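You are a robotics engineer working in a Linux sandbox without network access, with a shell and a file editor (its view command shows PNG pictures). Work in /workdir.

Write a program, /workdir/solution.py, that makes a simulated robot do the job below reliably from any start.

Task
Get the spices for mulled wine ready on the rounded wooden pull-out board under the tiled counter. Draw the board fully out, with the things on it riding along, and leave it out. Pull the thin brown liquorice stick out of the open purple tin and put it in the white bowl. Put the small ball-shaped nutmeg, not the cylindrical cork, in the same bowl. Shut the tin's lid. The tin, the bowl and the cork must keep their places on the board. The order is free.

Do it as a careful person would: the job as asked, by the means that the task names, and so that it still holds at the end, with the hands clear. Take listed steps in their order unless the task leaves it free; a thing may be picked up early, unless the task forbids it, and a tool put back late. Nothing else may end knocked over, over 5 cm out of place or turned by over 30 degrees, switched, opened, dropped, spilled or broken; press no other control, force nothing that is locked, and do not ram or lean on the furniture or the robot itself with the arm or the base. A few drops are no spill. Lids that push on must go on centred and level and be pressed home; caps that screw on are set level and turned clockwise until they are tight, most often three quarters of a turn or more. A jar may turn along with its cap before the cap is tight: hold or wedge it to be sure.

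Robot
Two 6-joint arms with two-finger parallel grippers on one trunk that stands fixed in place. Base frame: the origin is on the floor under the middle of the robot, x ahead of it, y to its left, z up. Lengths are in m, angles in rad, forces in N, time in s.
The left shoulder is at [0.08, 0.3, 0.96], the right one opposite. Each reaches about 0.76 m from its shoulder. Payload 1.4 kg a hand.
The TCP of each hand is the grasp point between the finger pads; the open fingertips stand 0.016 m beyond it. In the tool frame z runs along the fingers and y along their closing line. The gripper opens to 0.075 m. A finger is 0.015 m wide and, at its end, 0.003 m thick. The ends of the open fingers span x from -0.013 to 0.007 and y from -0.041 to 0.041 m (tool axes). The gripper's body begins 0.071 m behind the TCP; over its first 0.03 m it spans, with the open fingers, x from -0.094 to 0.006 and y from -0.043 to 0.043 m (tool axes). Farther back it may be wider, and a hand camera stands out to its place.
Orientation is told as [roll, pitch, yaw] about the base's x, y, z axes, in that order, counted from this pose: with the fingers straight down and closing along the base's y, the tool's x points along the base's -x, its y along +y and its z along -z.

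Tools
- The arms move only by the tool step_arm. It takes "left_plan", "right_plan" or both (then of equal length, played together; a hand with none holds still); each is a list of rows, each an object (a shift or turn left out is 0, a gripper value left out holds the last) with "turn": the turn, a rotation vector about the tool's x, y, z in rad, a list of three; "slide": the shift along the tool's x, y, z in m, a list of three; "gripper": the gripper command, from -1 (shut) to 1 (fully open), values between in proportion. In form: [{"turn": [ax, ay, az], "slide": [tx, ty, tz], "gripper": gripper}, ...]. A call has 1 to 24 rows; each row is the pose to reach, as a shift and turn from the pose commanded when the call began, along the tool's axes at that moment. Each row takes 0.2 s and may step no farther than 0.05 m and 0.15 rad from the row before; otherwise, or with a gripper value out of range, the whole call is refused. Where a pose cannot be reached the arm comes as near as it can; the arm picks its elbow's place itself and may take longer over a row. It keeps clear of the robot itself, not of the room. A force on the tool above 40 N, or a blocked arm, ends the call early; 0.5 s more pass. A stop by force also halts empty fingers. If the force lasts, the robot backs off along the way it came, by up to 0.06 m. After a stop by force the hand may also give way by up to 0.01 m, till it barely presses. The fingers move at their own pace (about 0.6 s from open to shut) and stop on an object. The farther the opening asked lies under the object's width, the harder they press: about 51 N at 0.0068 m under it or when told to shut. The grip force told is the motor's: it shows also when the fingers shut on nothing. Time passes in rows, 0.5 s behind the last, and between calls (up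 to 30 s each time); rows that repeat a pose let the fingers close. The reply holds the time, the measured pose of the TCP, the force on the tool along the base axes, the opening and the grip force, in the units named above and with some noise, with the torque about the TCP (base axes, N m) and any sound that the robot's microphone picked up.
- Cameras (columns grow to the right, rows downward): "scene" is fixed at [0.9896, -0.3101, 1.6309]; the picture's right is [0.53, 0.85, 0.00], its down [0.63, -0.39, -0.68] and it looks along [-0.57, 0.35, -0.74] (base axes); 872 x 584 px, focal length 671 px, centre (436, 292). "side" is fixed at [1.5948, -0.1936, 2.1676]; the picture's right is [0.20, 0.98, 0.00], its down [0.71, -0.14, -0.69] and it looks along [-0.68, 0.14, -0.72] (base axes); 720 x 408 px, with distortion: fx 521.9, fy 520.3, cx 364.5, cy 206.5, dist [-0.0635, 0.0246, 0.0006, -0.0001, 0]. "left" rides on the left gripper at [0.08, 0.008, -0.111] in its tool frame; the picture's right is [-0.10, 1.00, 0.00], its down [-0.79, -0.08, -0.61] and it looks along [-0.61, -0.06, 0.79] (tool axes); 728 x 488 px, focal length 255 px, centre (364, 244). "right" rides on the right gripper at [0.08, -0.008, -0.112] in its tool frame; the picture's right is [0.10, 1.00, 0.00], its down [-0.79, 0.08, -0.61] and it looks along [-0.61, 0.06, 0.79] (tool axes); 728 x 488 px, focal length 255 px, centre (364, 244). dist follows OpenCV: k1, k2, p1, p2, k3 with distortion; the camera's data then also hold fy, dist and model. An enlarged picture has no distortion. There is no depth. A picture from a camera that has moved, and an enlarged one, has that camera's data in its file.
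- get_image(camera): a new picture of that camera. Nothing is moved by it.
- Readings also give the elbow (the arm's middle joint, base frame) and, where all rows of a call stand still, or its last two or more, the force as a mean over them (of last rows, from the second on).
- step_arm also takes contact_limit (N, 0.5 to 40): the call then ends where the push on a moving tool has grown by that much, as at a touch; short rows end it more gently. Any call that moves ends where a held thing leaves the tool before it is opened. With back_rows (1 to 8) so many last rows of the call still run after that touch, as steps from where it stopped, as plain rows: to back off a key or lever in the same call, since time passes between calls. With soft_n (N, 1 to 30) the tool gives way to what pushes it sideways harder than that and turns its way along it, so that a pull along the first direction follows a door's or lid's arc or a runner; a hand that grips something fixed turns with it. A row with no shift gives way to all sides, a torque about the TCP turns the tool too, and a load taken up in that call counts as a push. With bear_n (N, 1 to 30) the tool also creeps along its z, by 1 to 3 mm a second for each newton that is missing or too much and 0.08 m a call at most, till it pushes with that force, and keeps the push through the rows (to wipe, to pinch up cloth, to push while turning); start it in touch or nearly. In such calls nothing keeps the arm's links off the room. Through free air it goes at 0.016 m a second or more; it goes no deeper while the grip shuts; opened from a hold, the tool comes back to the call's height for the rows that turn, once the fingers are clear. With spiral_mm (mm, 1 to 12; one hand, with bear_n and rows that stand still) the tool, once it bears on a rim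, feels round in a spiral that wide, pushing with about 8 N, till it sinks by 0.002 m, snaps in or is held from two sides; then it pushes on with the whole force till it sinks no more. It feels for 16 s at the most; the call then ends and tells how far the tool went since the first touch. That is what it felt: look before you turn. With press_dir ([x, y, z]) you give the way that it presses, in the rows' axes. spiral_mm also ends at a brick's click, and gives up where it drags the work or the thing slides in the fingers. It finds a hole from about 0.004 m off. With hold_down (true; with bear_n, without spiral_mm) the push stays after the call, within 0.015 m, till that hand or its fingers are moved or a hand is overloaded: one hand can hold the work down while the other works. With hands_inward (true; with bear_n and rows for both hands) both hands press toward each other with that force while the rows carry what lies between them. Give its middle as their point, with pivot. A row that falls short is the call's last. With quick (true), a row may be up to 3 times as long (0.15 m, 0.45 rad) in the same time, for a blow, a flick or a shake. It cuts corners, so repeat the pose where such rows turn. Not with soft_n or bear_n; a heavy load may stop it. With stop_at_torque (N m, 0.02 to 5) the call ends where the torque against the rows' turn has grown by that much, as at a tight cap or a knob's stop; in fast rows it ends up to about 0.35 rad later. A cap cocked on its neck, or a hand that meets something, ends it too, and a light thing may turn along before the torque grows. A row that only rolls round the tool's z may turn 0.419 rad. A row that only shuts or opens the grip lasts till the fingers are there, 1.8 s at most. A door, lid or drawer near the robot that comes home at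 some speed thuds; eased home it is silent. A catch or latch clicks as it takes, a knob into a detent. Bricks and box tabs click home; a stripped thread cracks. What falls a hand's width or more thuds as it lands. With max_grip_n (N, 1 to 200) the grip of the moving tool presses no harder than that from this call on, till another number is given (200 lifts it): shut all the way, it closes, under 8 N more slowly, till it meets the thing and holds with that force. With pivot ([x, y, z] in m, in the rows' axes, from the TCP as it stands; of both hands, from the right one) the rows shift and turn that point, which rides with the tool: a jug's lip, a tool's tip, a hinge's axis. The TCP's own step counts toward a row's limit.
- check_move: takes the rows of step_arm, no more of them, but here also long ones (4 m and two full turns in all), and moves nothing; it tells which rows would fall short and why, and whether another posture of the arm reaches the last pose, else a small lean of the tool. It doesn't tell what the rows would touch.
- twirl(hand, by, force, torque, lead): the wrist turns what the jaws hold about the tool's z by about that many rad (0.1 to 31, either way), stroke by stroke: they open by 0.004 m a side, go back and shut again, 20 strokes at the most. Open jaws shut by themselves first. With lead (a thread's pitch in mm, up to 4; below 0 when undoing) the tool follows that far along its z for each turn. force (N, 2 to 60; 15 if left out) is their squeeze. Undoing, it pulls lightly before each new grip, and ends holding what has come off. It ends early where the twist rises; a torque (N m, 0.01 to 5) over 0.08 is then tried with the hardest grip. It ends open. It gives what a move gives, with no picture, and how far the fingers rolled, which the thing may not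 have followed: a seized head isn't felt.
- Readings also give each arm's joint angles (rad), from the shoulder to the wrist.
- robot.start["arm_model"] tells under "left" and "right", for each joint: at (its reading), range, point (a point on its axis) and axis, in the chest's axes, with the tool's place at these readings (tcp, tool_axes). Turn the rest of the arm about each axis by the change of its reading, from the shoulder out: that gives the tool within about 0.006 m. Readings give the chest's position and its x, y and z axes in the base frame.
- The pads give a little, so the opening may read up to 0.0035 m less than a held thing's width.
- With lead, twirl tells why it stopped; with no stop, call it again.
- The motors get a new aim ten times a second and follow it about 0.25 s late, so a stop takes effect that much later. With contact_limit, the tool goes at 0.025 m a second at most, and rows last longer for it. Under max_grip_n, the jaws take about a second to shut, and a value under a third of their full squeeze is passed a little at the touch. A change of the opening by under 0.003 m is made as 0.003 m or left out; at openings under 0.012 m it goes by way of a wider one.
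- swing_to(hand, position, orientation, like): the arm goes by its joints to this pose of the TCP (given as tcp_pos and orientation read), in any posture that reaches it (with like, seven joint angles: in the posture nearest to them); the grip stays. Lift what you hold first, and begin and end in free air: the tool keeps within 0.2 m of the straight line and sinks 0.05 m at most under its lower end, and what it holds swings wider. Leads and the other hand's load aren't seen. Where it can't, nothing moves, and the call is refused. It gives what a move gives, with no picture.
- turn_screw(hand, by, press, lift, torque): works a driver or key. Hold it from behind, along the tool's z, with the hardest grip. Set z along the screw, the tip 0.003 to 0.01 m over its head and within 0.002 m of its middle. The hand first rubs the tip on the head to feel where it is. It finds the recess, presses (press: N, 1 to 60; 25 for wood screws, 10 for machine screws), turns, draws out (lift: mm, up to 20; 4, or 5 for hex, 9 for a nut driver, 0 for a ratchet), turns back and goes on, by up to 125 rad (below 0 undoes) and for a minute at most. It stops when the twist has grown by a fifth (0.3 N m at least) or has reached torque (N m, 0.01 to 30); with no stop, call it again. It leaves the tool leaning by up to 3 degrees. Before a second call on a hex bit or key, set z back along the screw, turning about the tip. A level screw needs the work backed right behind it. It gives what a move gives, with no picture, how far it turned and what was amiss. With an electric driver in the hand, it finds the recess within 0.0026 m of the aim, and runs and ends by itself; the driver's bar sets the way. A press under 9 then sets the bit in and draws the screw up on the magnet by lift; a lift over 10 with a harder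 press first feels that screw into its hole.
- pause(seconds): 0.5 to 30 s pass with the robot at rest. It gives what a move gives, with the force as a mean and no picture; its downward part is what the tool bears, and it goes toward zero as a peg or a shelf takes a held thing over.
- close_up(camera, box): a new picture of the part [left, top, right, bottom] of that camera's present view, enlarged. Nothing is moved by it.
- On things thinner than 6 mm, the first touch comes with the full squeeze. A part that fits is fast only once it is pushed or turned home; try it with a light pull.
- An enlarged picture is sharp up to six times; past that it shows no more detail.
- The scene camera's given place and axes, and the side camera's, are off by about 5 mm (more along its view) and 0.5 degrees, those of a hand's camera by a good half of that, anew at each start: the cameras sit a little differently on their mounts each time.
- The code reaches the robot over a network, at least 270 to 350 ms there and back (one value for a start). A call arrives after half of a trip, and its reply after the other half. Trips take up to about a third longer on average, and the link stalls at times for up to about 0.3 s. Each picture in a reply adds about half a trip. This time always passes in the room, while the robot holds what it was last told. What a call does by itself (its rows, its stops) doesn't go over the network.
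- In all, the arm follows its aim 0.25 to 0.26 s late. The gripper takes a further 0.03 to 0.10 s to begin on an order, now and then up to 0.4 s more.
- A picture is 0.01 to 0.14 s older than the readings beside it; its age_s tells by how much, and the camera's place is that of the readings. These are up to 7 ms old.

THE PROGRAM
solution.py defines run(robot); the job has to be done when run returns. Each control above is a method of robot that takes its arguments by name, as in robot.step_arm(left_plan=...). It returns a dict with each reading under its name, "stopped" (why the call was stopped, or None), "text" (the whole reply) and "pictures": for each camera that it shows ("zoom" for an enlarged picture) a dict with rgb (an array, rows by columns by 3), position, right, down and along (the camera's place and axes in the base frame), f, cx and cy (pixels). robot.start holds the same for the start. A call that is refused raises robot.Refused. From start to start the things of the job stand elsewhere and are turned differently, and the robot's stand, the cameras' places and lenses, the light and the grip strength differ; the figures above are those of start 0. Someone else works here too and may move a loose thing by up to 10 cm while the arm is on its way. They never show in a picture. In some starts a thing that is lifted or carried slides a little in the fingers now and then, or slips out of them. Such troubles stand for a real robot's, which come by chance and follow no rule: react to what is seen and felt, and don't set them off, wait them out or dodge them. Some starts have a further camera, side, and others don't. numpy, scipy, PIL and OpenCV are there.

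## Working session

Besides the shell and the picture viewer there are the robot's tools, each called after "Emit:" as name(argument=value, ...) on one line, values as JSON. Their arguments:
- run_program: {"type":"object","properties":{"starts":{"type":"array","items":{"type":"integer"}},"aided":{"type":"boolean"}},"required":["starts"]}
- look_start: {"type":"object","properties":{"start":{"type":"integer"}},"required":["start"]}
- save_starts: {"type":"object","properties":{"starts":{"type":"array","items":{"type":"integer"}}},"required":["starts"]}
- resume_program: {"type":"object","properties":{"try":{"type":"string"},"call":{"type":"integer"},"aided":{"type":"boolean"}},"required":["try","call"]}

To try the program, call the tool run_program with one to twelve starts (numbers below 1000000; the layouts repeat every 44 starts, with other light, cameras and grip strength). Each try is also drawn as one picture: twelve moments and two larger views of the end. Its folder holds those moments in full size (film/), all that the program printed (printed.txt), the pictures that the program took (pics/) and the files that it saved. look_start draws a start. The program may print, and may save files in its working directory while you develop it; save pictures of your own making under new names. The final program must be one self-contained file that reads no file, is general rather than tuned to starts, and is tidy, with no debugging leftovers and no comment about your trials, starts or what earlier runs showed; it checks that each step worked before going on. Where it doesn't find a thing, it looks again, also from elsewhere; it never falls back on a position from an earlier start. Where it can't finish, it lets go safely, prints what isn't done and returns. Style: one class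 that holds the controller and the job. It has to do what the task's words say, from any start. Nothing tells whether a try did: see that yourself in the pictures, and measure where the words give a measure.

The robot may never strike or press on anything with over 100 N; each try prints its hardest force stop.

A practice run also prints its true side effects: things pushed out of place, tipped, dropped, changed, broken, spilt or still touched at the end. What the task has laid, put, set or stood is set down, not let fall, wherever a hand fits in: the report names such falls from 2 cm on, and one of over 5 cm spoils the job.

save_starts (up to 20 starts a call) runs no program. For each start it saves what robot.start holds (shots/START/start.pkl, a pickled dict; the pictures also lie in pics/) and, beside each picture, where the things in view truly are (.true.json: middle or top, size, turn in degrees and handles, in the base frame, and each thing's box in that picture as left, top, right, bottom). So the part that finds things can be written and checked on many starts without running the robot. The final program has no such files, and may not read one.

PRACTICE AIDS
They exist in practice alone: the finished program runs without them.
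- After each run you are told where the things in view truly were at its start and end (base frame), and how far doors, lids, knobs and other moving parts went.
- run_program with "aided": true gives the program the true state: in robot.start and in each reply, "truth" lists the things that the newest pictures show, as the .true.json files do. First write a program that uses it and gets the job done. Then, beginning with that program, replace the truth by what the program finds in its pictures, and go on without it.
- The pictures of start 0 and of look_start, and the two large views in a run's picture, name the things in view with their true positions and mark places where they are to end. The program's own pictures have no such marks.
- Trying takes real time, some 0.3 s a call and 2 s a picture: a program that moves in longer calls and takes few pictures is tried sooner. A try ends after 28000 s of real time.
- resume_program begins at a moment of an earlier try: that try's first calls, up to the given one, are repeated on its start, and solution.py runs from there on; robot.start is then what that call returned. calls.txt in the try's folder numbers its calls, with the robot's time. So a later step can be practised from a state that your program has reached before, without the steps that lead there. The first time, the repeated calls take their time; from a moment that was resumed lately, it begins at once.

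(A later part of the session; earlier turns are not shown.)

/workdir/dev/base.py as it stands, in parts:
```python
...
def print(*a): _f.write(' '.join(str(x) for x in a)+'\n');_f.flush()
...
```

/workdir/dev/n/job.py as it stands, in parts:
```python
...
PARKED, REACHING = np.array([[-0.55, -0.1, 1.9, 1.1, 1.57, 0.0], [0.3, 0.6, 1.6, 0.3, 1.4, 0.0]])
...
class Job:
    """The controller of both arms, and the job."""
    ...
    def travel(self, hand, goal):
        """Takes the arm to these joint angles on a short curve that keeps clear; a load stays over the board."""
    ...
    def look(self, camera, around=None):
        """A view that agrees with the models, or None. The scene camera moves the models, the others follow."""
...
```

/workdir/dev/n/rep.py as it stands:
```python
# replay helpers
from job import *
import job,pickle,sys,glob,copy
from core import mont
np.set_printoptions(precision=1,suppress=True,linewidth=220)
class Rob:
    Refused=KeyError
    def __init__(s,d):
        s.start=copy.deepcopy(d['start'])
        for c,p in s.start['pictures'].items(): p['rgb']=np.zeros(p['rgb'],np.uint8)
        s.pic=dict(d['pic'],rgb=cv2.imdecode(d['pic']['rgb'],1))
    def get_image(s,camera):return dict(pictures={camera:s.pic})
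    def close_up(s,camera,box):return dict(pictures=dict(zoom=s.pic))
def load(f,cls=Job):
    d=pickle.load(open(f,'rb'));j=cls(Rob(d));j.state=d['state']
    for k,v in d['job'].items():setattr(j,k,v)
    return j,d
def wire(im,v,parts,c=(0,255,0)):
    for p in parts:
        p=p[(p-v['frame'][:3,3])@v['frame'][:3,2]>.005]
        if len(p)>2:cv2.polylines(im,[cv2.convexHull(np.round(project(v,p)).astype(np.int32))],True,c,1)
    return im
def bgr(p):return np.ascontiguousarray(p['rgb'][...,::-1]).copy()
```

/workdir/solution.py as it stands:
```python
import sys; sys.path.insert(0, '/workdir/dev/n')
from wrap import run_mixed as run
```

Emit:
run_program(starts=[25,69,113,18,62,33,34,35,79,41,42,28], aided=true)

```text
start 25: the program ran to its end; ended at 265 s after 152 calls; force stops 0; side effects: none; picture: runs/083_start25/film.png
truly, at the start (base frame, m): pull-out board middle [0.869, 0.215, 0.786], slid to 0.05 (shut 0.0, open 0.2); liquorice root middle [0.6, 0.199, 0.809], turned -45.0 degrees; soup bowl middle [0.659, 0.007, 0.83], turned -52.0 degrees; nutmeg middle [0.557, 0.113, 0.809], turned 119.0 degrees; sweet tin lid middle [0.548, 0.148, 0.918], turned to 110.0 degrees (shut 0.0, open 110.0); sweet tin middle [0.603, 0.203, 0.832], turned 135.0 degrees
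truly, at the end (base frame, m): pull-out board middle [0.763, 0.109, 0.786], slid to 0.2 (shut 0.0, open 0.2); liquorice root middle [0.558, -0.109, 0.817], turned -2.0 degrees; soup bowl middle [0.553, -0.099, 0.83], turned -52.0 degrees; nutmeg middle [0.552, -0.08, 0.813], turned 104.0 degrees; sweet tin lid middle [0.498, 0.097, 0.868], turned to -0.0 degrees (shut 0.0, open 110.0); sweet tin middle [0.498, 0.097, 0.832], turned 135.0 degrees
truly, parts that move: pull-out board slides from 0 (shut) to 200 (open) mm: 50 at the start, 50 to 200 on the way, 200 at the end; sweet tin lid turns from 0 (shut) to 110 (open) degrees: 110 at the start, -0 to 110 on the way, -0 at the end
cameras scene side
Done.

start 69: the program ran to its end; ended at 285 s after 165 calls; force stops 0; side effects: none; picture: runs/083_start69/film.png
truly, at the start (base frame, m): pull-out board middle [0.869, 0.215, 0.786], slid to 0.05 (shut 0.0, open 0.2); liquorice root middle [0.6, 0.199, 0.809], turned -45.0 degrees; soup bowl middle [0.659, 0.007, 0.83], turned -52.0 degrees; nutmeg middle [0.557, 0.113, 0.809], turned 119.0 degrees; sweet tin lid middle [0.548, 0.148, 0.918], turned to 110.0 degrees (shut 0.0, open 110.0); sweet tin middle [0.603, 0.203, 0.832], turned 135.0 degrees
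truly, at the end (base frame, m): pull-out board middle [0.763, 0.109, 0.786], slid to 0.1999 (shut 0.0, open 0.2); liquorice root middle [0.539, -0.093, 0.818], turned 1.0 degrees; soup bowl middle [0.546, -0.103, 0.83], turned -61.0 degrees; nutmeg middle [0.539, -0.113, 0.814], turned 126.0 degrees; sweet tin lid middle [0.498, 0.097, 0.868], turned to -0.0 degrees (shut 0.0, open 110.0); sweet tin middle [0.498, 0.096, 0.832], turned 135.0 degrees
truly, parts that move: pull-out board slides from 0 (shut) to 200 (open) mm: 50 at the start, 50 to 200 on the way, 199.9 at the end; sweet tin lid turns from 0 (shut) to 110 (open) degrees: 110 at the start, -0 to 110 on the way, -0 at the end
cameras scene
Done.

start 113: the program ran to its end; ended at 262 s after 156 calls; force stops 0; side effects: none; picture: runs/083_start113/film.png
truly, at the start (base frame, m): pull-out board middle [0.869, 0.215, 0.786], slid to 0.05 (shut 0.0, open 0.2); liquorice root middle [0.6, 0.199, 0.809], turned -45.0 degrees; soup bowl middle [0.659, 0.007, 0.83], turned -52.0 degrees; nutmeg middle [0.557, 0.113, 0.809], turned 119.0 degrees; sweet tin lid middle [0.548, 0.148, 0.918], turned to 110.0 degrees (shut 0.0, open 110.0); sweet tin middle [0.603, 0.203, 0.832], turned 135.0 degrees
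truly, at the end (base frame, m): pull-out board middle [0.763, 0.109, 0.786], slid to 0.1999 (shut 0.0, open 0.2); liquorice root middle [0.558, -0.094, 0.816], turned -11.0 degrees; soup bowl middle [0.553, -0.096, 0.83], turned -53.0 degrees; nutmeg middle [0.551, -0.118, 0.813], turned 83.0 degrees; sweet tin lid middle [0.499, 0.098, 0.868], turned to -0.0 degrees (shut 0.0, open 110.0); sweet tin middle [0.499, 0.097, 0.832], turned 135.0 degrees
truly, parts that move: pull-out board slides from 0 (shut) to 200 (open) mm: 50 at the start, 50 to 200 on the way, 199.9 at the end; sweet tin lid turns from 0 (shut) to 110 (open) degrees: 110 at the start, -0 to 110 on the way, -0 at the end
cameras scene side
Done.

start 18: the program ran to its end; ended at 350 s after 199 calls; force stops 0; side effects: none; picture: runs/083_start18/film.png
truly, at the start (base frame, m): pull-out board middle [0.905, 0.038, 0.786], slid to 0.05 (shut 0.0, open 0.2); liquorice root middle [0.712, 0.005, 0.809], turned -45.0 degrees; soup bowl middle [0.771, -0.221, 0.83], turned 158.0 degrees; nutmeg middle [0.642, -0.038, 0.809], turned -29.0 degrees; sweet tin lid middle [0.661, -0.046, 0.918], turned to 110.0 degrees (shut 0.0, open 110.0); spark button middle [0.297, 0.7, 0.916], slid to -0.0 (shut 0.0, open 0.004); sweet tin middle [0.716, 0.008, 0.832], turned 135.0 degrees; fridge door middle [0.339, 0.474, 0.481], turned to 0.0 degrees (shut 0.0, open 100.0)
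truly, at the end (base frame, m): pull-out board middle [0.799, -0.068, 0.786], slid to 0.1999 (shut 0.0, open 0.2); liquorice root middle [0.668, -0.333, 0.816], turned -77.0 degrees; soup bowl middle [0.663, -0.329, 0.83], turned 162.0 degrees; nutmeg middle [0.683, -0.332, 0.813], turned -70.0 degrees; sweet tin lid middle [0.606, -0.095, 0.868], turned to -0.0 degrees (shut 0.0, open 110.0); spark button middle [0.297, 0.7, 0.916], slid to -0.0 (shut 0.0, open 0.004); small burner knob middle [0.365, 0.768, 0.917], turned to 0.0 degrees (shut 0.0, open 160.0); big burner knob middle [0.414, 0.817, 0.917], turned to 0.0 degrees (shut 0.0, open 160.0)
truly, parts that move: pull-out board slides from 0 (shut) to 200 (open) mm: 50 at the start, 50 to 200 on the way, 199.9 at the end; sweet tin lid turns from 0 (shut) to 110 (open) degrees: 110 at the start, -0 to 110 on the way, -0 at the end; spark button slides from 0 (shut) to 4 (open) mm: -0 at the start, -0 to -0 on the way, -0 at the end; fridge door turns from 0 (shut) to 100 (open) degrees: 0 at the start, 0 to 0 on the way, 0 at the end; small burner knob turns from 0 (shut) to 160 (open) degrees: 0 at the start, 0 to 0 on the way, 0 at the end; big burner knob turns from 0 (shut) to 160 (open) degrees: 0 at the start, 0 to 0 on the way, 0 at the end
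cameras scene side
Done.

start 62: the program ran to its end; ended at 314 s after 194 calls; force stops 0; side effects: none; picture: runs/083_start62/film.png
truly, at the start (base frame, m): pull-out board middle [0.905, 0.038, 0.786], slid to 0.05 (shut 0.0, open 0.2); liquorice root middle [0.712, 0.005, 0.809], turned -45.0 degrees; soup bowl middle [0.771, -0.221, 0.83], turned 158.0 degrees; nutmeg middle [0.642, -0.038, 0.809], turned -29.0 degrees; sweet tin lid middle [0.661, -0.046, 0.918], turned to 110.0 degrees (shut 0.0, open 110.0); spark button middle [0.297, 0.7, 0.916], slid to -0.0 (shut 0.0, open 0.004); sweet tin middle [0.716, 0.008, 0.832], turned 135.0 degrees; fridge door middle [0.339, 0.474, 0.481], turned to 0.0 degrees (shut 0.0, open 100.0)
truly, at the end (base frame, m): pull-out board middle [0.799, -0.068, 0.786], slid to 0.1999 (shut 0.0, open 0.2); liquorice root middle [0.672, -0.313, 0.819], turned -1.0 degrees; soup bowl middle [0.665, -0.327, 0.83], turned 158.0 degrees; nutmeg middle [0.689, -0.329, 0.813], turned -71.0 degrees; sweet tin lid middle [0.61, -0.097, 0.868], turned to -0.0 degrees (shut 0.0, open 110.0); spark button middle [0.297, 0.7, 0.916], slid to -0.0 (shut 0.0, open 0.004); small burner knob middle [0.365, 0.768, 0.917], turned to 0.0 degrees (shut 0.0, open 160.0); big burner knob middle [0.414, 0.817, 0.917], turned to 0.0 degrees (shut 0.0, open 160.0)
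truly, parts that move: pull-out board slides from 0 (shut) to 200 (open) mm: 50 at the start, 50 to 200 on the way, 199.9 at the end; sweet tin lid turns from 0 (shut) to 110 (open) degrees: 110 at the start, -0 to 110 on the way, -0 at the end; spark button slides from 0 (shut) to 4 (open) mm: -0 at the start, -0 to -0 on the way, -0 at the end; fridge door turns from 0 (shut) to 100 (open) degrees: 0 at the start, 0 to 0 on the way, 0 at the end; small burner knob turns from 0 (shut) to 160 (open) degrees: 0 at the start, 0 to 0 on the way, 0 at the end; big burner knob turns from 0 (shut) to 160 (open) degrees: 0 at the start, 0 to 0 on the way, 0 at the end
cameras scene side
Done.

start 33: the program ran to its end; ended at 343 s after 200 calls; force stops 0; side effects: none; picture: runs/083_start33/film.png
truly, at the start (base frame, m): pull-out board middle [0.869, 0.215, 0.786], slid to 0.05 (shut 0.0, open 0.2); liquorice root middle [0.69, 0.109, 0.809], turned -45.0 degrees; soup bowl middle [0.729, -0.05, 0.83], turned -45.0 degrees; nutmeg middle [0.588, 0.174, 0.809], turned -61.0 degrees; sweet tin lid middle [0.639, 0.058, 0.918], turned to 110.0 degrees (shut 0.0, open 110.0); sweet tin middle [0.694, 0.112, 0.832], turned 135.0 degrees
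truly, at the end (base frame, m): pull-out board middle [0.763, 0.109, 0.786], slid to 0.1999 (shut 0.0, open 0.2); liquorice root middle [0.626, -0.149, 0.817], turned -154.0 degrees; soup bowl middle [0.623, -0.156, 0.83], turned -45.0 degrees; nutmeg middle [0.647, -0.156, 0.813], turned -59.0 degrees; sweet tin lid middle [0.594, 0.006, 0.868], turned to -0.0 degrees (shut 0.0, open 110.0); spark button middle [0.262, 0.877, 0.916], slid to -0.0 (shut 0.0, open 0.004)
truly, parts that move: pull-out board slides from 0 (shut) to 200 (open) mm: 50 at the start, 50 to 200 on the way, 199.9 at the end; sweet tin lid turns from 0 (shut) to 110 (open) degrees: 110 at the start, -0 to 110 on the way, -0 at the end; spark button slides from 0 (shut) to 4 (open) mm: -0 at the start, -0 to -0 on the way, -0 at the end
cameras scene side
Done.

start 34: the program ran to its end; ended at 380 s after 215 calls; force stops 0; side effects: none; picture: runs/083_start34/film.png
truly, at the start (base frame, m): pull-out board middle [0.905, 0.179, 0.786], slid to 0.05 (shut 0.0, open 0.2); liquorice root middle [0.659, 0.14, 0.809], turned -45.0 degrees; soup bowl middle [0.752, -0.081, 0.83], turned -128.0 degrees; nutmeg middle [0.588, 0.061, 0.809], turned 39.0 degrees; sweet tin lid middle [0.608, 0.089, 0.918], turned to 110.0 degrees (shut 0.0, open 110.0); sweet tin middle [0.663, 0.144, 0.832], turned 135.0 degrees
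truly, at the end (base frame, m): pull-out board middle [0.799, 0.073, 0.786], slid to 0.1999 (shut 0.0, open 0.2); liquorice root middle [0.643, -0.196, 0.819], turned -30.0 degrees; soup bowl middle [0.646, -0.187, 0.83], turned -129.0 degrees; nutmeg middle [0.658, -0.179, 0.813], turned 6.0 degrees; sweet tin lid middle [0.56, 0.038, 0.868], turned to -0.0 degrees (shut 0.0, open 110.0)
truly, parts that move: pull-out board slides from 0 (shut) to 200 (open) mm: 50 at the start, 50 to 200 on the way, 199.9 at the end; sweet tin lid turns from 0 (shut) to 110 (open) degrees: 110 at the start, -0 to 110 on the way, -0 at the end; spark button slides from 0 (shut) to 4 (open) mm: -0 at the start, -0 to -0 on the way, -0 at the end
cameras scene side
Done.

start 35: the program ran to its end; ended at 283 s after 165 calls; force stops 0; side effects: none; picture: runs/083_start35/film.png
truly, at the start (base frame, m): pull-out board middle [0.834, 0.179, 0.786], slid to 0.05 (shut 0.0, open 0.2); liquorice root middle [0.552, 0.176, 0.809], turned -45.0 degrees; soup bowl middle [0.593, -0.019, 0.83], turned 39.0 degrees; nutmeg middle [0.51, 0.073, 0.809], turned -135.0 degrees; sweet tin lid middle [0.501, 0.125, 0.918], turned to 110.0 degrees (shut 0.0, open 110.0); sweet tin middle [0.556, 0.18, 0.832], turned 135.0 degrees
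truly, at the end (base frame, m): pull-out board middle [0.728, 0.073, 0.786], slid to 0.1999 (shut 0.0, open 0.2); liquorice root middle [0.477, -0.127, 0.816], turned -47.0 degrees; soup bowl middle [0.487, -0.125, 0.83], turned 39.0 degrees; nutmeg middle [0.495, -0.103, 0.813], turned 146.0 degrees; sweet tin lid middle [0.452, 0.074, 0.868], turned to -0.0 degrees (shut 0.0, open 110.0); sweet tin middle [0.452, 0.074, 0.832], turned 135.0 degrees
truly, parts that move: pull-out board slides from 0 (shut) to 200 (open) mm: 50 at the start, 50 to 200 on the way, 199.9 at the end; sweet tin lid turns from 0 (shut) to 110 (open) degrees: 110 at the start, -0 to 110 on the way, -0 at the end; spark button slides from 0 (shut) to 4 (open) mm: -0 at the start, -0 to -0 on the way, -0 at the end
cameras scene side
no clear path for the left arm
Done.

start 79: the program ran to its end; ended at 273 s after 163 calls; force stops 0; side effects: none; picture: runs/083_start79/film.png
truly, at the start (base frame, m): pull-out board middle [0.834, 0.179, 0.786], slid to 0.05 (shut 0.0, open 0.2); liquorice root middle [0.552, 0.176, 0.809], turned -45.0 degrees; soup bowl middle [0.593, -0.019, 0.83], turned 39.0 degrees; nutmeg middle [0.51, 0.073, 0.809], turned -135.0 degrees; sweet tin lid middle [0.501, 0.125, 0.918], turned to 110.0 degrees (shut 0.0, open 110.0); sweet tin middle [0.556, 0.18, 0.832], turned 135.0 degrees
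truly, at the end (base frame, m): pull-out board middle [0.728, 0.073, 0.786], slid to 0.1999 (shut 0.0, open 0.2); liquorice root middle [0.49, -0.133, 0.816], turned -15.0 degrees; soup bowl middle [0.487, -0.125, 0.83], turned 39.0 degrees; nutmeg middle [0.487, -0.109, 0.813], turned 177.0 degrees; sweet tin lid middle [0.451, 0.074, 0.868], turned to -0.0 degrees (shut 0.0, open 110.0); spark button middle [0.226, 0.841, 0.916], slid to -0.0 (shut 0.0, open 0.004); sweet tin middle [0.451, 0.074, 0.832], turned 135.0 degrees
truly, parts that move: pull-out board slides from 0 (shut) to 200 (open) mm: 50 at the start, 50 to 200 on the way, 199.9 at the end; sweet tin lid turns from 0 (shut) to 110 (open) degrees: 110 at the start, -0 to 110 on the way, -0 at the end; spark button slides from 0 (shut) to 4 (open) mm: -0 at the start, -0 to -0 on the way, -0 at the end
cameras scene
Done.

start 41: the program ran to its end; ended at 274 s after 162 calls; force stops 0; side effects: none; picture: runs/083_start41/film.png
truly, at the start (base frame, m): pull-out board middle [0.869, 0.215, 0.786], slid to 0.05 (shut 0.0, open 0.2); liquorice root middle [0.585, 0.214, 0.809], turned -45.0 degrees; soup bowl middle [0.692, -0.001, 0.83], turned 140.0 degrees; nutmeg middle [0.525, 0.134, 0.809], turned -62.0 degrees; sweet tin lid middle [0.533, 0.163, 0.918], turned to 110.0 degrees (shut 0.0, open 110.0); sweet tin middle [0.588, 0.218, 0.832], turned 135.0 degrees
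truly, at the end (base frame, m): pull-out board middle [0.763, 0.109, 0.786], slid to 0.1999 (shut 0.0, open 0.2); liquorice root middle [0.583, -0.105, 0.816], turned -44.0 degrees; soup bowl middle [0.586, -0.109, 0.83], turned 138.0 degrees; nutmeg middle [0.605, -0.1, 0.813], turned -65.0 degrees; sweet tin lid middle [0.486, 0.113, 0.868], turned to -0.0 degrees (shut 0.0, open 110.0); sweet tin middle [0.485, 0.113, 0.832], turned 135.0 degrees
truly, parts that move: pull-out board slides from 0 (shut) to 200 (open) mm: 50 at the start, 50 to 200 on the way, 199.9 at the end; sweet tin lid turns from 0 (shut) to 110 (open) degrees: 110 at the start, -0 to 110 on the way, -0 at the end; spark button slides from 0 (shut) to 4 (open) mm: -0 at the start, -0 to -0 on the way, -0 at the end
cameras scene
no clear path for the left arm
Done.

start 42: the program ran to its end; ended at 263 s after 159 calls; force stops 0; side effects: none; picture: runs/083_start42/film.png
truly, at the start (base frame, m): pull-out board middle [0.693, 0.179, 0.786], slid to 0.05 (shut 0.0, open 0.2); liquorice root middle [0.512, 0.158, 0.809], turned -45.0 degrees; soup bowl middle [0.564, -0.057, 0.83], turned -135.0 degrees; nutmeg middle [0.436, 0.06, 0.809], turned 31.0 degrees; sweet tin lid middle [0.461, 0.107, 0.918], turned to 110.0 degrees (shut 0.0, open 110.0); sweet tin middle [0.515, 0.162, 0.832], turned 135.0 degrees; cork middle [0.706, -0.001, 0.821], turned -45.0 degrees
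truly, at the end (base frame, m): pull-out board middle [0.587, 0.073, 0.786], slid to 0.2 (shut 0.0, open 0.2); liquorice root middle [0.456, -0.152, 0.818], turned -26.0 degrees; soup bowl middle [0.458, -0.163, 0.83], turned -135.0 degrees; nutmeg middle [0.439, -0.179, 0.813], turned 58.0 degrees; sweet tin lid middle [0.41, 0.056, 0.868], turned to -0.0 degrees (shut 0.0, open 110.0); sweet tin middle [0.409, 0.056, 0.832], turned 135.0 degrees
truly, parts that move: pull-out board slides from 0 (shut) to 200 (open) mm: 50 at the start, 50 to 200 on the way, 200 at the end; sweet tin lid turns from 0 (shut) to 110 (open) degrees: 110 at the start, 0 to 110 on the way, -0 at the end
cameras scene
Done.

start 28: the program ran to its end; ended at 261 s after 163 calls; force stops 0; side effects: none; picture: runs/083_start28/film.png
truly, at the start (base frame, m): pull-out board middle [0.799, 0.215, 0.786], slid to 0.05 (shut 0.0, open 0.2); liquorice root middle [0.54, 0.188, 0.809], turned -45.0 degrees; soup bowl middle [0.579, 0.029, 0.83], turned -45.0 degrees; nutmeg middle [0.485, 0.136, 0.809], turned 132.0 degrees; sweet tin lid middle [0.489, 0.137, 0.918], turned to 110.0 degrees (shut 0.0, open 110.0); sweet tin middle [0.544, 0.192, 0.832], turned 135.0 degrees; cork middle [0.735, 0.029, 0.821], turned -45.0 degrees
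truly, at the end (base frame, m): pull-out board middle [0.693, 0.109, 0.786], slid to 0.1999 (shut 0.0, open 0.2); liquorice root middle [0.477, -0.075, 0.818], turned 2.0 degrees; soup bowl middle [0.473, -0.077, 0.83], turned -45.0 degrees; nutmeg middle [0.471, -0.101, 0.813], turned 160.0 degrees; sweet tin lid middle [0.443, 0.088, 0.868], turned to -0.0 degrees (shut 0.0, open 110.0); sweet tin middle [0.443, 0.087, 0.832], turned 135.0 degrees; spark button middle [0.191, 0.877, 0.916], slid to -0.0 (shut 0.0, open 0.004)
truly, parts that move: pull-out board slides from 0 (shut) to 200 (open) mm: 50 at the start, 50 to 200 on the way, 199.9 at the end; sweet tin lid turns from 0 (shut) to 110 (open) degrees: 110 at the start, -0 to 110 on the way, -0 at the end; spark button slides from 0 (shut) to 4 (open) mm: -0 at the start, -0 to -0 on the way, -0 at the end
cameras scene side
Done.
```

```bash
cd /workdir/dev/n; cp job_v17.py /workdir/solution.py; python3 lg.py '083_*' | sed 's/p2([^)]*)//g; s/p3([^)]*)//g; s/  */ /g; s/<#[0-9]* 0.[01][^>]*>//'; grep -l "no clear path" ../../runs/0[5-8]*/printed.txt; for r in 35 41; do n=$(grep -n 'no clear' ../../runs/083_start$r/log.txt | head -1 | cut -d: -f1); sed -n "$((n-12)),$((n+10))p" ../../runs/083_start$r/log.txt | cut -c1-180; echo; done
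```

```text
083_start18 343.9 no-nut@9 R29 | sti no-sti@70  L9 relay15 lid110/110.0 R0 thud lid0/-0.0 | nut <#29 0.59 x-3. y0.9 t21> R24 no-sti@150 | sti <#37 0.47 x-2.7 y-2.8 t41> R9 lid0/-0.0 **199 Done.**
083_start25 258.3 R30 | sti  L9 lid110/110.0 R0 thud lid0/-0.0 | nut <#26 0.60 x-2.1 y2.2 t21> R23 lid0/-0.0 **152 Done.**
083_start28 255.5 no-nut@10 R30 | sti  L9 lid110/110.0 R0 thud lid0/-0.0 | nut <#28 0.60 x-4.8 y3.4 t28 !> <#29 0.60 x-4. y-1.8 t28> R24 lid0/-0.0 **163 Done.**
083_start33 336.4 no-nut@10 R30 | sti  L9 relay14 lid110/110.0 R0 thud lid0/-0.0 | nut <#28 0.60 x7.7 y-2. t40 !> <#29 0.60 x2.3 y-2. t40> R23 no-sti@156 | sti <#37 0.59 x-18.8 y-0.4 t28> R9 lid0/-0.0 **200 Done.**
083_start34 374.3 R34 | sti  L9 relay2 lid110/110.0 R0 thud lid0/-0.0 | nut <#26 0.60 x-6.4 y3.6 t21 !> <#27 0.60 x-1.1 y1.2 t21> R21 no-sti@141 | sti <#35 0.51 x0.2 y-1.8 t22> L9 relay14 | sti <#41 0.60 x0.7 y-1.7 t34> R9 lid0/-0.0 **215 Done.**
083_start35 276.6 R30 | sti  L9 **94 no clear path for the left arm** lid110/110.0 R0 thud lid0/-0.0 | nut nomatch@129 nomatch@131 <#27 0.57 x-1.4 y2.5 t28> R20 lid0/-0.0 **165 Done.**
083_start41 267.6 R29 | sti  L9 no-sti@98 **98 no clear path for the left arm** lid110/109.3 R0 thud lid0/-0.0 | nut <#27 0.60 x-2.2 y4. t21> R22 lid0/-0.0 **162 Done.**
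083_start42 256.9 R31 | sti  L9 lid110/110.0 R0 thud lid0/-0.0 | nut <#26 0.60 x-1.7 y-0.8 t21> R19 lid0/-0.0 **159 Done.**
083_start62 308.6 no-nut@9 R30 | sti no-sti@70  L9 relay14 lid110/110.0 R0 thud lid0/-0.0 | nut <#28 0.60 x-4.3 y3.5 t28> R24 no-sti@151 no-sti@154 | sti <#37 0.58 x-18.7 y-0.7 t21> R9 lid0/-0.0 **194 Done.**
083_start69 278.1 R30 | sti  L9 no-sti@92 lid110/110.0 R0 thud lid0/-0.0 | nut <#27 0.60 x-5.8 y1.8 t21 !> <#28 0.57 x-3.4 y-1.1 t21> R23 lid0/-0.0 **165 Done.**
083_start79 267.0 no-nut@16 no-nut@21 R30 | sti  L9 lid110/110.0 R0 lid0/-0.0 | nut <#28 0.43 x-5.8 y-2.9 t34> R19 lid0/-0.0 **163 Done.**
083_start113 255.9 R29 | sti  L9 lid110/110.0 R0 thud lid0/-0.0 | nut <#26 0.60 x-1.4 y2.2 t21> R23 lid0/-0.0 **156 Done.**
../../runs/083_start35/printed.txt
../../runs/083_start41/printed.txt
 75 111.7   grip left 0.000 -> 0.0090 F [-4.8  2.3  3.3]
 75 111.7   grasp miss [-4.8  1.2  4.5] [ 0.1 -1.6 -0. ]
 80 118.0  > put_down left
 80 118.0   bowlplan left 8
 85 131.9   travel left gap 11 (ends 31 11) miss [-2.8 -4.   1.6]
 87 132.9   look#17 scene 136/152 True dtin [ 2.1 -0.1] off [ 7.8 -3.9]
 88 132.9   look#18 left 212/226 OK d [-2.7 -3.6 -1. ] [-0.3 -0.  -0.3] err [ 0.1  0.8 -0.3 -1.3 -0.   4.8] [ 1.  -1.3  3.6]
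 92 140.1   grip left 0.023 -> 0.0231 F [-1.2  1.1  1.8]
 93 141.9  > locate stick
 94 141.9   look#19 left 227/257 OK d [ 0.2  0.2 -0.1] [ 0.3 -0.2 -0.6] err [ 0.1  0.8 -0.3 -1.2 -0.1  4.1] [ 1.2 -1.7  3.6]
 94 141.9     rec stick bowl nears:0.18 tin:0.00 bow:0.20 boa:0.22 err [ 3. -4.  5.] dyaw -2 
 94 141.9  > shut_lid
 94 141.9  PRINT no clear path for the left arm
 94 141.9  > back_off
 95 151.6   grip left 0.043 -> 0.0430 F [ 3.7 -3.7 -1.1]
 96 153.4  > shut_lid
100 164.1   travel left gap 12 (ends 12 124) miss [-1.2  1.   1.7]
101 164.1   lid#20 110 110.0
105 174.1   look#21 right 151/253 OK d [-0.9  0.1 -1.3] [ 0.2  0.  -0.1] err [-0.2  0.7 -0.2  1.   1.5 -1.8] [2.7 1.3 1.4]
106 176.1   grip right 0.000 -> 0.0000 F [0.2 0.2 1.1]
113 192.8   !! right None ['heard: thud'] F [-2.6 -4.2  1.8]
114 195.6   press 3 d [10.3  9.5 -0.6] tips 874.6 F [0.  0.6 3.5]
115 197.7  > shut_lid

 74 109.2   AIM#16 left n:0.00 [-32.2  13.3  35.3] shift [ 0. -0.] tilt 35
 75 111.6   grip left 0.000 -> 0.0092 F [0.3 1.1 3.4]
 75 111.6   grasp miss [-4.6  0.5  5. ] [-0.3 -1.3  0.4]
 80 117.9  > put_down left
 80 117.9   bowlplan left 5
 85 131.2   travel left gap 13 (ends 27 13) miss [-2.  -4.   1.5]
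 87 132.3   look#17 scene 122/130 True dtin [2.4 2.3] off [  3.9 -12.4]
 88 132.3   look#18 left 75/127 OK d [2.  0.7 0.5] [ 0.1 -0.1  0.1] err [ 0.3  1.2 -1.   2.3  1.2 -1.8] [ 11.2 -10.1  -0.6]
 96 143.7   grip left 0.023 -> 0.0230 F [ 6.5 -4.9  0.5]
 97 145.8  > locate stick
 98 145.8   look#19 left 68/108 OK d [ 1.  -1.1  1. ] [-0.3 -0.2 -0. ] err [ 0.3  1.2 -0.9  2.   1.1 -1.8] [ 11.3 -10.5  -0.6]
 98 145.8     rec stick NO nears:0.09 tin:0.00 bow:0.08 boa:0.17  
 98 145.8  PRINT no clear path for the left arm
 98 145.8  > back_off
 99 155.5   grip left 0.043 -> 0.0429 F [-2.1  1.5 -2.5]
100 157.3  > locate stick
101 157.3   look#20 left 210/222 OK d [ 2.5  0.6 -3.4] [ 1.4 -0.7 -0. ] err [ 0.3  1.6 -0.8  1.6  2.2 -2.8] [ 11.1 -12.9   0.5]
101 157.3     rec stick bowl nears:0.17 tin:0.00 bow:0.17 boa:0.19 err [ 2. -0.  7.] dyaw -2 
101 157.3  > shut_lid
105 169.0   travel left gap 17 (ends 17 155) miss [-3.4 -0.6 -0.5]
106 169.0   lid#21 110 109.3
110 176.7   look#22 right 131/165 OK d [ 0.8  0.8 -0.6] [0.7 0.1 0. ] err [ 0.1 -0.6  0.1 -1.7 -0.4 -2.4] [-0.5 -5.2 -0.2]
111 178.8   grip right 0.000 -> 0.0000 F [-3.6 -3.4 -3. ]
```

```bash
cd /workdir/dev/n; cat > x6.py <<'EOF'
from rep import *
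import time
class J(Job):
    def clearance(s,*a,**k):
        r=Job.clearance(s,*a,**k);s.last=r;return r
    def play(s,*a):raise KeyError
for r,k in(('083_start35',19),('083_start41',19),('083_start79',19),('083_start25',19)):
    j,d=load('/workdir/runs/%s/v%03d.pkl'%(r,k),J);print(r,d['camera'],d['caller'][-3:])
    j.look('left');o=[]
    for seed in range(6):
        j.random=np.random.default_rng(seed)
        try:j.travel('left',PARKED)
        except KeyError:t='ok'
        except RuntimeError:t='NO'
        o.append('%s %.1f/%.1f@%d'%(t,j.last[0]*1e3,j.last.min()*1e3,j.last.argmin()))
    print(*o,sep=' | ')
EOF
OMP_NUM_THREADS=1 python3 x6.py
```

```text
083_start35 left ['locate', 'spot', 'look']
ok 9.6/8.5@1 | ok 9.6/8.6@1 | NO 9.6/-9.0@5 | NO 9.6/-7.6@5 | ok 9.6/8.7@1 | ok 9.6/8.2@1
083_start41 left ['locate', 'spot', 'look']
ok 17.9/17.9@0 | ok 17.9/17.9@0 | ok 17.9/17.9@0 | ok 17.9/17.9@0 | ok 17.9/17.9@0 | ok 17.9/17.9@0
083_start79 scene ['put_down', 'arrive', 'look']
ok 26.5/26.5@0 | ok 26.5/26.5@0 | ok 26.5/26.5@0 | ok 26.5/23.9@5 | ok 26.5/24.7@5 | ok 26.5/26.5@0
083_start25 left ['locate', 'spot', 'look']
ok 14.3/14.3@0 | ok 14.3/14.3@0 | ok 14.3/14.3@0 | ok 14.3/14.3@0 | ok 14.3/14.3@0 | ok 14.3/14.3@0
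```

```bash
cd /workdir; cp dev/n/job.py solution.py; cmp solution.py dev/n/job_v18.py && echo v18
```

```text
v18
```

Emit:
run_program(starts=[366,367,368,369,370,371,372,373,374,375,376,377])

```text
start 366: the program ran to its end; ended at 318 s after 195 calls; force stops 0; side effects: none; picture: runs/084_start366/film.png
truly, at the start (base frame, m): pull-out board middle [0.834, 0.179, 0.786], slid to 0.05 (shut 0.0, open 0.2); liquorice root middle [0.634, 0.095, 0.809], turned -45.0 degrees; soup bowl middle [0.672, -0.064, 0.83], turned -45.0 degrees; nutmeg middle [0.527, 0.044, 0.809], turned -103.0 degrees; sweet tin lid middle [0.582, 0.043, 0.918], turned to 110.0 degrees (shut 0.0, open 110.0); sweet tin middle [0.637, 0.098, 0.832], turned 135.0 degrees
truly, at the end (base frame, m): pull-out board middle [0.728, 0.073, 0.786], slid to 0.1999 (shut 0.0, open 0.2); liquorice root middle [0.569, -0.18, 0.817], turned -125.0 degrees; soup bowl middle [0.565, -0.17, 0.83], turned -43.0 degrees; nutmeg middle [0.558, -0.168, 0.813], turned -102.0 degrees; sweet tin lid middle [0.532, -0.007, 0.868], turned to -0.0 degrees (shut 0.0, open 110.0); spark button middle [0.226, 0.841, 0.916], slid to -0.0 (shut 0.0, open 0.004)
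truly, parts that move: pull-out board slides from 0 (shut) to 200 (open) mm: 50 at the start, 50 to 200 on the way, 199.9 at the end; sweet tin lid turns from 0 (shut) to 110 (open) degrees: 110 at the start, -0 to 110 on the way, -0 at the end; spark button slides from 0 (shut) to 4 (open) mm: -0 at the start, -0 to -0 on the way, -0 at the end
Done.

start 367: the program ran to its end; ended at 336 s after 198 calls; force stops 0; side effects: none; picture: runs/084_start367/film.png
truly, at the start (base frame, m): pull-out board middle [0.799, 0.215, 0.786], slid to 0.05 (shut 0.0, open 0.2); liquorice root middle [0.553, 0.129, 0.809], turned -45.0 degrees; soup bowl middle [0.592, -0.03, 0.83], turned -45.0 degrees; nutmeg middle [0.448, 0.123, 0.809], turned 109.0 degrees; sweet tin lid middle [0.502, 0.077, 0.918], turned to 110.0 degrees (shut 0.0, open 110.0); sweet tin middle [0.556, 0.132, 0.832], turned 135.0 degrees; cork middle [0.747, -0.03, 0.821], turned -45.0 degrees
truly, at the end (base frame, m): pull-out board middle [0.693, 0.109, 0.786], slid to 0.2 (shut 0.0, open 0.2); liquorice root middle [0.493, -0.133, 0.816], turned -27.0 degrees; soup bowl middle [0.486, -0.137, 0.83], turned -45.0 degrees; nutmeg middle [0.503, -0.159, 0.813], turned 51.0 degrees; sweet tin lid middle [0.457, 0.024, 0.868], turned to -0.0 degrees (shut 0.0, open 110.0)
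truly, parts that move: pull-out board slides from 0 (shut) to 200 (open) mm: 50 at the start, 50 to 200 on the way, 200 at the end; sweet tin lid turns from 0 (shut) to 110 (open) degrees: 110 at the start, -0 to 110 on the way, -0 at the end
Done.

start 368: the program ran to its end; ended at 325 s after 187 calls; force stops 0; side effects: none; picture: runs/084_start368/film.png
truly, at the start (base frame, m): pull-out board middle [0.799, 0.215, 0.786], slid to 0.05 (shut 0.0, open 0.2); liquorice root middle [0.515, 0.214, 0.809], turned -45.0 degrees; soup bowl middle [0.554, 0.013, 0.83], turned -55.0 degrees; nutmeg middle [0.454, 0.162, 0.809], turned -168.0 degrees; sweet tin lid middle [0.463, 0.162, 0.918], turned to 110.0 degrees (shut 0.0, open 110.0); sweet tin middle [0.518, 0.217, 0.832], turned 135.0 degrees; cork middle [0.709, 0.054, 0.821], turned -45.0 degrees
truly, at the end (base frame, m): pull-out board middle [0.693, 0.109, 0.786], slid to 0.1999 (shut 0.0, open 0.2); liquorice root middle [0.448, -0.091, 0.818], turned -14.0 degrees; soup bowl middle [0.448, -0.093, 0.83], turned -55.0 degrees; nutmeg middle [0.436, -0.119, 0.813], turned -151.0 degrees; sweet tin lid middle [0.42, 0.119, 0.868], turned to -0.0 degrees (shut 0.0, open 110.0); sweet tin middle [0.42, 0.119, 0.832], turned 134.0 degrees; spark button middle [0.191, 0.877, 0.916], slid to -0.0 (shut 0.0, open 0.004)
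truly, parts that move: pull-out board slides from 0 (shut) to 200 (open) mm: 50 at the start, 50 to 200 on the way, 199.9 at the end; sweet tin lid turns from 0 (shut) to 110 (open) degrees: 110 at the start, -0 to 110 on the way, -0 at the end; spark button slides from 0 (shut) to 4 (open) mm: -0 at the start, -0 to -0 on the way, -0 at the end
Done.

start 369: the program ran to its end; ended at 318 s after 190 calls; force stops 0; side effects: none; picture: runs/084_start369/film.png
truly, at the start (base frame, m): pull-out board middle [0.869, 0.215, 0.786], slid to 0.05 (shut 0.0, open 0.2); liquorice root middle [0.621, 0.126, 0.809], turned -45.0 degrees; soup bowl middle [0.66, -0.033, 0.83], turned -45.0 degrees; nutmeg middle [0.545, 0.065, 0.809], turned -45.0 degrees; sweet tin lid middle [0.569, 0.074, 0.918], turned to 110.0 degrees (shut 0.0, open 110.0); sweet tin middle [0.624, 0.129, 0.832], turned 135.0 degrees
truly, at the end (base frame, m): pull-out board middle [0.763, 0.109, 0.786], slid to 0.1999 (shut 0.0, open 0.2); liquorice root middle [0.554, -0.128, 0.818], turned -33.0 degrees; soup bowl middle [0.554, -0.139, 0.83], turned -45.0 degrees; nutmeg middle [0.552, -0.144, 0.813], turned -40.0 degrees; sweet tin lid middle [0.52, 0.024, 0.868], turned to -0.0 degrees (shut 0.0, open 110.0); spark button middle [0.262, 0.877, 0.916], slid to -0.0 (shut 0.0, open 0.004)
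truly, parts that move: pull-out board slides from 0 (shut) to 200 (open) mm: 50 at the start, 50 to 200 on the way, 199.9 at the end; sweet tin lid turns from 0 (shut) to 110 (open) degrees: 110 at the start, -0 to 110 on the way, -0 at the end; spark button slides from 0 (shut) to 4 (open) mm: -0 at the start, -0 to -0 on the way, -0 at the end
Done.

start 370: the program ran to its end; ended at 253 s after 152 calls; force stops 0; side effects: none; picture: runs/084_start370/film.png
truly, at the start (base frame, m): pull-out board middle [0.905, 0.038, 0.786], slid to 0.05 (shut 0.0, open 0.2); liquorice root middle [0.712, 0.005, 0.809], turned -45.0 degrees; soup bowl middle [0.771, -0.221, 0.83], turned 158.0 degrees; nutmeg middle [0.642, -0.038, 0.809], turned -29.0 degrees; sweet tin lid middle [0.661, -0.046, 0.918], turned to 110.0 degrees (shut 0.0, open 110.0); spark button middle [0.297, 0.7, 0.916], slid to -0.0 (shut 0.0, open 0.004); sweet tin middle [0.716, 0.008, 0.832], turned 135.0 degrees; fridge door middle [0.339, 0.474, 0.481], turned to 0.0 degrees (shut 0.0, open 100.0)
truly, at the end (base frame, m): pull-out board middle [0.799, -0.068, 0.786], slid to 0.1999 (shut 0.0, open 0.2); liquorice root middle [0.665, -0.335, 0.819], turned -14.0 degrees; soup bowl middle [0.666, -0.329, 0.83], turned 157.0 degrees; nutmeg middle [0.686, -0.313, 0.813], turned -45.0 degrees; sweet tin lid middle [0.61, -0.097, 0.868], turned to -0.0 degrees (shut 0.0, open 110.0); spark button middle [0.297, 0.7, 0.916], slid to -0.0 (shut 0.0, open 0.004); small burner knob middle [0.365, 0.768, 0.917], turned to 0.0 degrees (shut 0.0, open 160.0); big burner knob middle [0.414, 0.817, 0.917], turned to 0.0 degrees (shut 0.0, open 160.0)
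truly, parts that move: pull-out board slides from 0 (shut) to 200 (open) mm: 50 at the start, 50 to 200 on the way, 199.9 at the end; sweet tin lid turns from 0 (shut) to 110 (open) degrees: 110 at the start, -0 to 110 on the way, -0 at the end; spark button slides from 0 (shut) to 4 (open) mm: -0 at the start, -0 to -0 on the way, -0 at the end; fridge door turns from 0 (shut) to 100 (open) degrees: 0 at the start, 0 to 0 on the way, 0 at the end; small burner knob turns from 0 (shut) to 160 (open) degrees: 0 at the start, 0 to 0 on the way, 0 at the end; big burner knob turns from 0 (shut) to 160 (open) degrees: 0 at the start, 0 to 0 on the way, 0 at the end
Done.

start 371: the program ran to its end; ended at 339 s after 203 calls; force stops 0; side effects: none; picture: runs/084_start371/film.png
truly, at the start (base frame, m): pull-out board middle [0.834, 0.179, 0.786], slid to 0.05 (shut 0.0, open 0.2); liquorice root middle [0.642, 0.086, 0.809], turned -45.0 degrees; soup bowl middle [0.681, -0.073, 0.83], turned -45.0 degrees; nutmeg middle [0.522, 0.126, 0.809], turned -26.0 degrees; sweet tin lid middle [0.591, 0.035, 0.918], turned to 110.0 degrees (shut 0.0, open 110.0); sweet tin middle [0.646, 0.09, 0.832], turned 135.0 degrees
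truly, at the end (base frame, m): pull-out board middle [0.728, 0.073, 0.786], slid to 0.1999 (shut 0.0, open 0.2); liquorice root middle [0.577, -0.164, 0.819], turned -37.0 degrees; soup bowl middle [0.575, -0.179, 0.83], turned -45.0 degrees; nutmeg middle [0.576, -0.18, 0.813], turned -20.0 degrees; sweet tin lid middle [0.541, -0.016, 0.868], turned to -0.0 degrees (shut 0.0, open 110.0); spark button middle [0.226, 0.841, 0.916], slid to -0.0 (shut 0.0, open 0.004)
truly, parts that move: pull-out board slides from 0 (shut) to 200 (open) mm: 50 at the start, 50 to 200 on the way, 199.9 at the end; sweet tin lid turns from 0 (shut) to 110 (open) degrees: 110 at the start, -0 to 110 on the way, -0 at the end; spark button slides from 0 (shut) to 4 (open) mm: -0 at the start, -0 to -0 on the way, -0 at the end
Done.

start 372: the program ran to its end; ended at 358 s after 209 calls; force stops 0; side effects: none; picture: runs/084_start372/film.png
truly, at the start (base frame, m): pull-out board middle [0.799, 0.215, 0.786], slid to 0.05 (shut 0.0, open 0.2); liquorice root middle [0.601, 0.177, 0.809], turned -45.0 degrees; soup bowl middle [0.699, -0.058, 0.83], turned 131.0 degrees; nutmeg middle [0.512, 0.099, 0.809], turned 54.0 degrees; sweet tin lid middle [0.55, 0.125, 0.918], turned to 110.0 degrees (shut 0.0, open 110.0); sweet tin middle [0.605, 0.18, 0.832], turned 135.0 degrees
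truly, at the end (base frame, m): pull-out board middle [0.693, 0.109, 0.786], slid to 0.1999 (shut 0.0, open 0.2); liquorice root middle [0.595, -0.165, 0.819], turned 10.0 degrees; soup bowl middle [0.592, -0.157, 0.83], turned 131.0 degrees; nutmeg middle [0.597, -0.149, 0.813], turned 36.0 degrees; sweet tin lid middle [0.502, 0.075, 0.868], turned to -0.0 degrees (shut 0.0, open 110.0); sweet tin middle [0.501, 0.074, 0.832], turned 135.0 degrees
truly, parts that move: pull-out board slides from 0 (shut) to 200 (open) mm: 50 at the start, 50 to 200 on the way, 199.9 at the end; sweet tin lid turns from 0 (shut) to 110 (open) degrees: 110 at the start, -0 to 110 on the way, -0 at the end
Done.

start 373: the program ran to its end; ended at 338 s after 195 calls; force stops 0; side effects: none; picture: runs/084_start373/film.png
truly, at the start (base frame, m): pull-out board middle [0.869, 0.215, 0.786], slid to 0.05 (shut 0.0, open 0.2); liquorice root middle [0.702, 0.097, 0.809], turned -45.0 degrees; soup bowl middle [0.741, -0.062, 0.83], turned -45.0 degrees; nutmeg middle [0.514, 0.123, 0.809], turned -117.0 degrees; sweet tin lid middle [0.651, 0.046, 0.918], turned to 110.0 degrees (shut 0.0, open 110.0); sweet tin middle [0.706, 0.1, 0.832], turned 135.0 degrees
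truly, at the end (base frame, m): pull-out board middle [0.763, 0.109, 0.786], slid to 0.1999 (shut 0.0, open 0.2); liquorice root middle [0.628, -0.178, 0.816], turned -168.0 degrees; soup bowl middle [0.632, -0.169, 0.83], turned -45.0 degrees; nutmeg middle [0.625, -0.162, 0.813], turned -128.0 degrees; sweet tin lid middle [0.601, -0.005, 0.868], turned to -0.0 degrees (shut 0.0, open 110.0); spark button middle [0.262, 0.877, 0.916], slid to -0.0 (shut 0.0, open 0.004)
truly, parts that move: pull-out board slides from 0 (shut) to 200 (open) mm: 50 at the start, 50 to 200 on the way, 199.9 at the end; sweet tin lid turns from 0 (shut) to 110 (open) degrees: 110 at the start, -0 to 110 on the way, -0 at the end; spark button slides from 0 (shut) to 4 (open) mm: -0 at the start, -0 to -0 on the way, -0 at the end
Done.

start 374: the program ran to its end; ended at 252 s after 151 calls; force stops 0; side effects: none; picture: runs/084_start374/film.png
truly, at the start (base frame, m): pull-out board middle [0.834, 0.109, 0.786], slid to 0.05 (shut 0.0, open 0.2); liquorice root middle [0.636, 0.021, 0.809], turned -45.0 degrees; soup bowl middle [0.675, -0.138, 0.83], turned -45.0 degrees; nutmeg middle [0.501, -0.005, 0.809], turned -136.0 degrees; sweet tin lid middle [0.585, -0.03, 0.918], turned to 110.0 degrees (shut 0.0, open 110.0); sweet tin middle [0.64, 0.025, 0.832], turned 135.0 degrees
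truly, at the end (base frame, m): pull-out board middle [0.728, 0.003, 0.786], slid to 0.1999 (shut 0.0, open 0.2); liquorice root middle [0.568, -0.248, 0.817], turned 27.0 degrees; soup bowl middle [0.569, -0.244, 0.83], turned -45.0 degrees; nutmeg middle [0.551, -0.231, 0.813], turned -140.0 degrees; sweet tin lid middle [0.537, -0.079, 0.868], turned to -0.0 degrees (shut 0.0, open 110.0); spark button middle [0.226, 0.771, 0.916], slid to -0.0 (shut 0.0, open 0.004); small burner knob middle [0.294, 0.839, 0.917], turned to 0.0 degrees (shut 0.0, open 160.0)
truly, parts that move: pull-out board slides from 0 (shut) to 200 (open) mm: 50 at the start, 50 to 200 on the way, 199.9 at the end; sweet tin lid turns from 0 (shut) to 110 (open) degrees: 110 at the start, -0 to 110 on the way, -0 at the end; spark button slides from 0 (shut) to 4 (open) mm: -0 at the start, -0 to -0 on the way, -0 at the end; small burner knob turns from 0 (shut) to 160 (open) degrees: 0 at the start, 0 to 0 on the way, 0 at the end
Done.

start 375: the program ran to its end; ended at 327 s after 198 calls; force stops 0; side effects: none; picture: runs/084_start375/film.png
truly, at the start (base frame, m): pull-out board middle [0.905, 0.179, 0.786], slid to 0.05 (shut 0.0, open 0.2); liquorice root middle [0.728, 0.071, 0.809], turned -45.0 degrees; soup bowl middle [0.767, -0.088, 0.83], turned -45.0 degrees; nutmeg middle [0.641, 0.001, 0.809], turned 83.0 degrees; sweet tin lid middle [0.676, 0.02, 0.918], turned to 110.0 degrees (shut 0.0, open 110.0); sweet tin middle [0.731, 0.075, 0.832], turned 135.0 degrees
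truly, at the end (base frame, m): pull-out board middle [0.799, 0.073, 0.786], slid to 0.1999 (shut 0.0, open 0.2); liquorice root middle [0.66, -0.181, 0.82], turned -5.0 degrees; soup bowl middle [0.66, -0.194, 0.83], turned -45.0 degrees; nutmeg middle [0.662, -0.199, 0.813], turned 95.0 degrees; sweet tin lid middle [0.624, -0.029, 0.868], turned to -0.0 degrees (shut 0.0, open 110.0); spark button middle [0.297, 0.841, 0.916], slid to -0.0 (shut 0.0, open 0.004)
truly, parts that move: pull-out board slides from 0 (shut) to 200 (open) mm: 50 at the start, 50 to 200 on the way, 199.9 at the end; sweet tin lid turns from 0 (shut) to 110 (open) degrees: 110 at the start, -0 to 110 on the way, -0 at the end; spark button slides from 0 (shut) to 4 (open) mm: -0 at the start, -0 to -0 on the way, -0 at the end
Done.

start 376: the program ran to its end; ended at 336 s after 190 calls; force stops 0; side effects: none; picture: runs/084_start376/film.png
truly, at the start (base frame, m): pull-out board middle [0.834, 0.179, 0.786], slid to 0.05 (shut 0.0, open 0.2); liquorice root middle [0.59, 0.139, 0.809], turned -45.0 degrees; soup bowl middle [0.658, -0.054, 0.83], turned 37.0 degrees; nutmeg middle [0.534, 0.082, 0.809], turned -97.0 degrees; sweet tin lid middle [0.538, 0.087, 0.918], turned to 110.0 degrees (shut 0.0, open 110.0); sweet tin middle [0.593, 0.142, 0.832], turned 135.0 degrees
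truly, at the end (base frame, m): pull-out board middle [0.728, 0.073, 0.786], slid to 0.1999 (shut 0.0, open 0.2); liquorice root middle [0.551, -0.149, 0.818], turned -28.0 degrees; soup bowl middle [0.552, -0.16, 0.83], turned 37.0 degrees; nutmeg middle [0.551, -0.168, 0.813], turned -95.0 degrees; sweet tin lid middle [0.49, 0.038, 0.868], turned to -0.0 degrees (shut 0.0, open 110.0); spark button middle [0.226, 0.841, 0.916], slid to -0.0 (shut 0.0, open 0.004)
truly, parts that move: pull-out board slides from 0 (shut) to 200 (open) mm: 50 at the start, 50 to 200 on the way, 199.9 at the end; sweet tin lid turns from 0 (shut) to 110 (open) degrees: 110 at the start, -0 to 110 on the way, -0 at the end; spark button slides from 0 (shut) to 4 (open) mm: -0 at the start, -0 to -0 on the way, -0 at the end
Done.

start 377: the program ran to its end; ended at 269 s after 159 calls; force stops 0; side effects: none; picture: runs/084_start377/film.png
truly, at the start (base frame, m): pull-out board middle [0.869, 0.215, 0.786], slid to 0.05 (shut 0.0, open 0.2); liquorice root middle [0.6, 0.199, 0.809], turned -45.0 degrees; soup bowl middle [0.659, 0.007, 0.83], turned -52.0 degrees; nutmeg middle [0.557, 0.113, 0.809], turned 119.0 degrees; sweet tin lid middle [0.548, 0.148, 0.918], turned to 110.0 degrees (shut 0.0, open 110.0); sweet tin middle [0.603, 0.203, 0.832], turned 135.0 degrees
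truly, at the end (base frame, m): pull-out board middle [0.763, 0.109, 0.786], slid to 0.2 (shut 0.0, open 0.2); liquorice root middle [0.543, -0.109, 0.818], turned -26.0 degrees; soup bowl middle [0.553, -0.103, 0.83], turned -53.0 degrees; nutmeg middle [0.552, -0.081, 0.813], turned 103.0 degrees; sweet tin lid middle [0.498, 0.097, 0.868], turned to -0.0 degrees (shut 0.0, open 110.0); sweet tin middle [0.498, 0.097, 0.832], turned 135.0 degrees
truly, parts that move: pull-out board slides from 0 (shut) to 200 (open) mm: 50 at the start, 50 to 200 on the way, 200 at the end; sweet tin lid turns from 0 (shut) to 110 (open) degrees: 110 at the start, -0 to 110 on the way, -0 at the end
Done.
```

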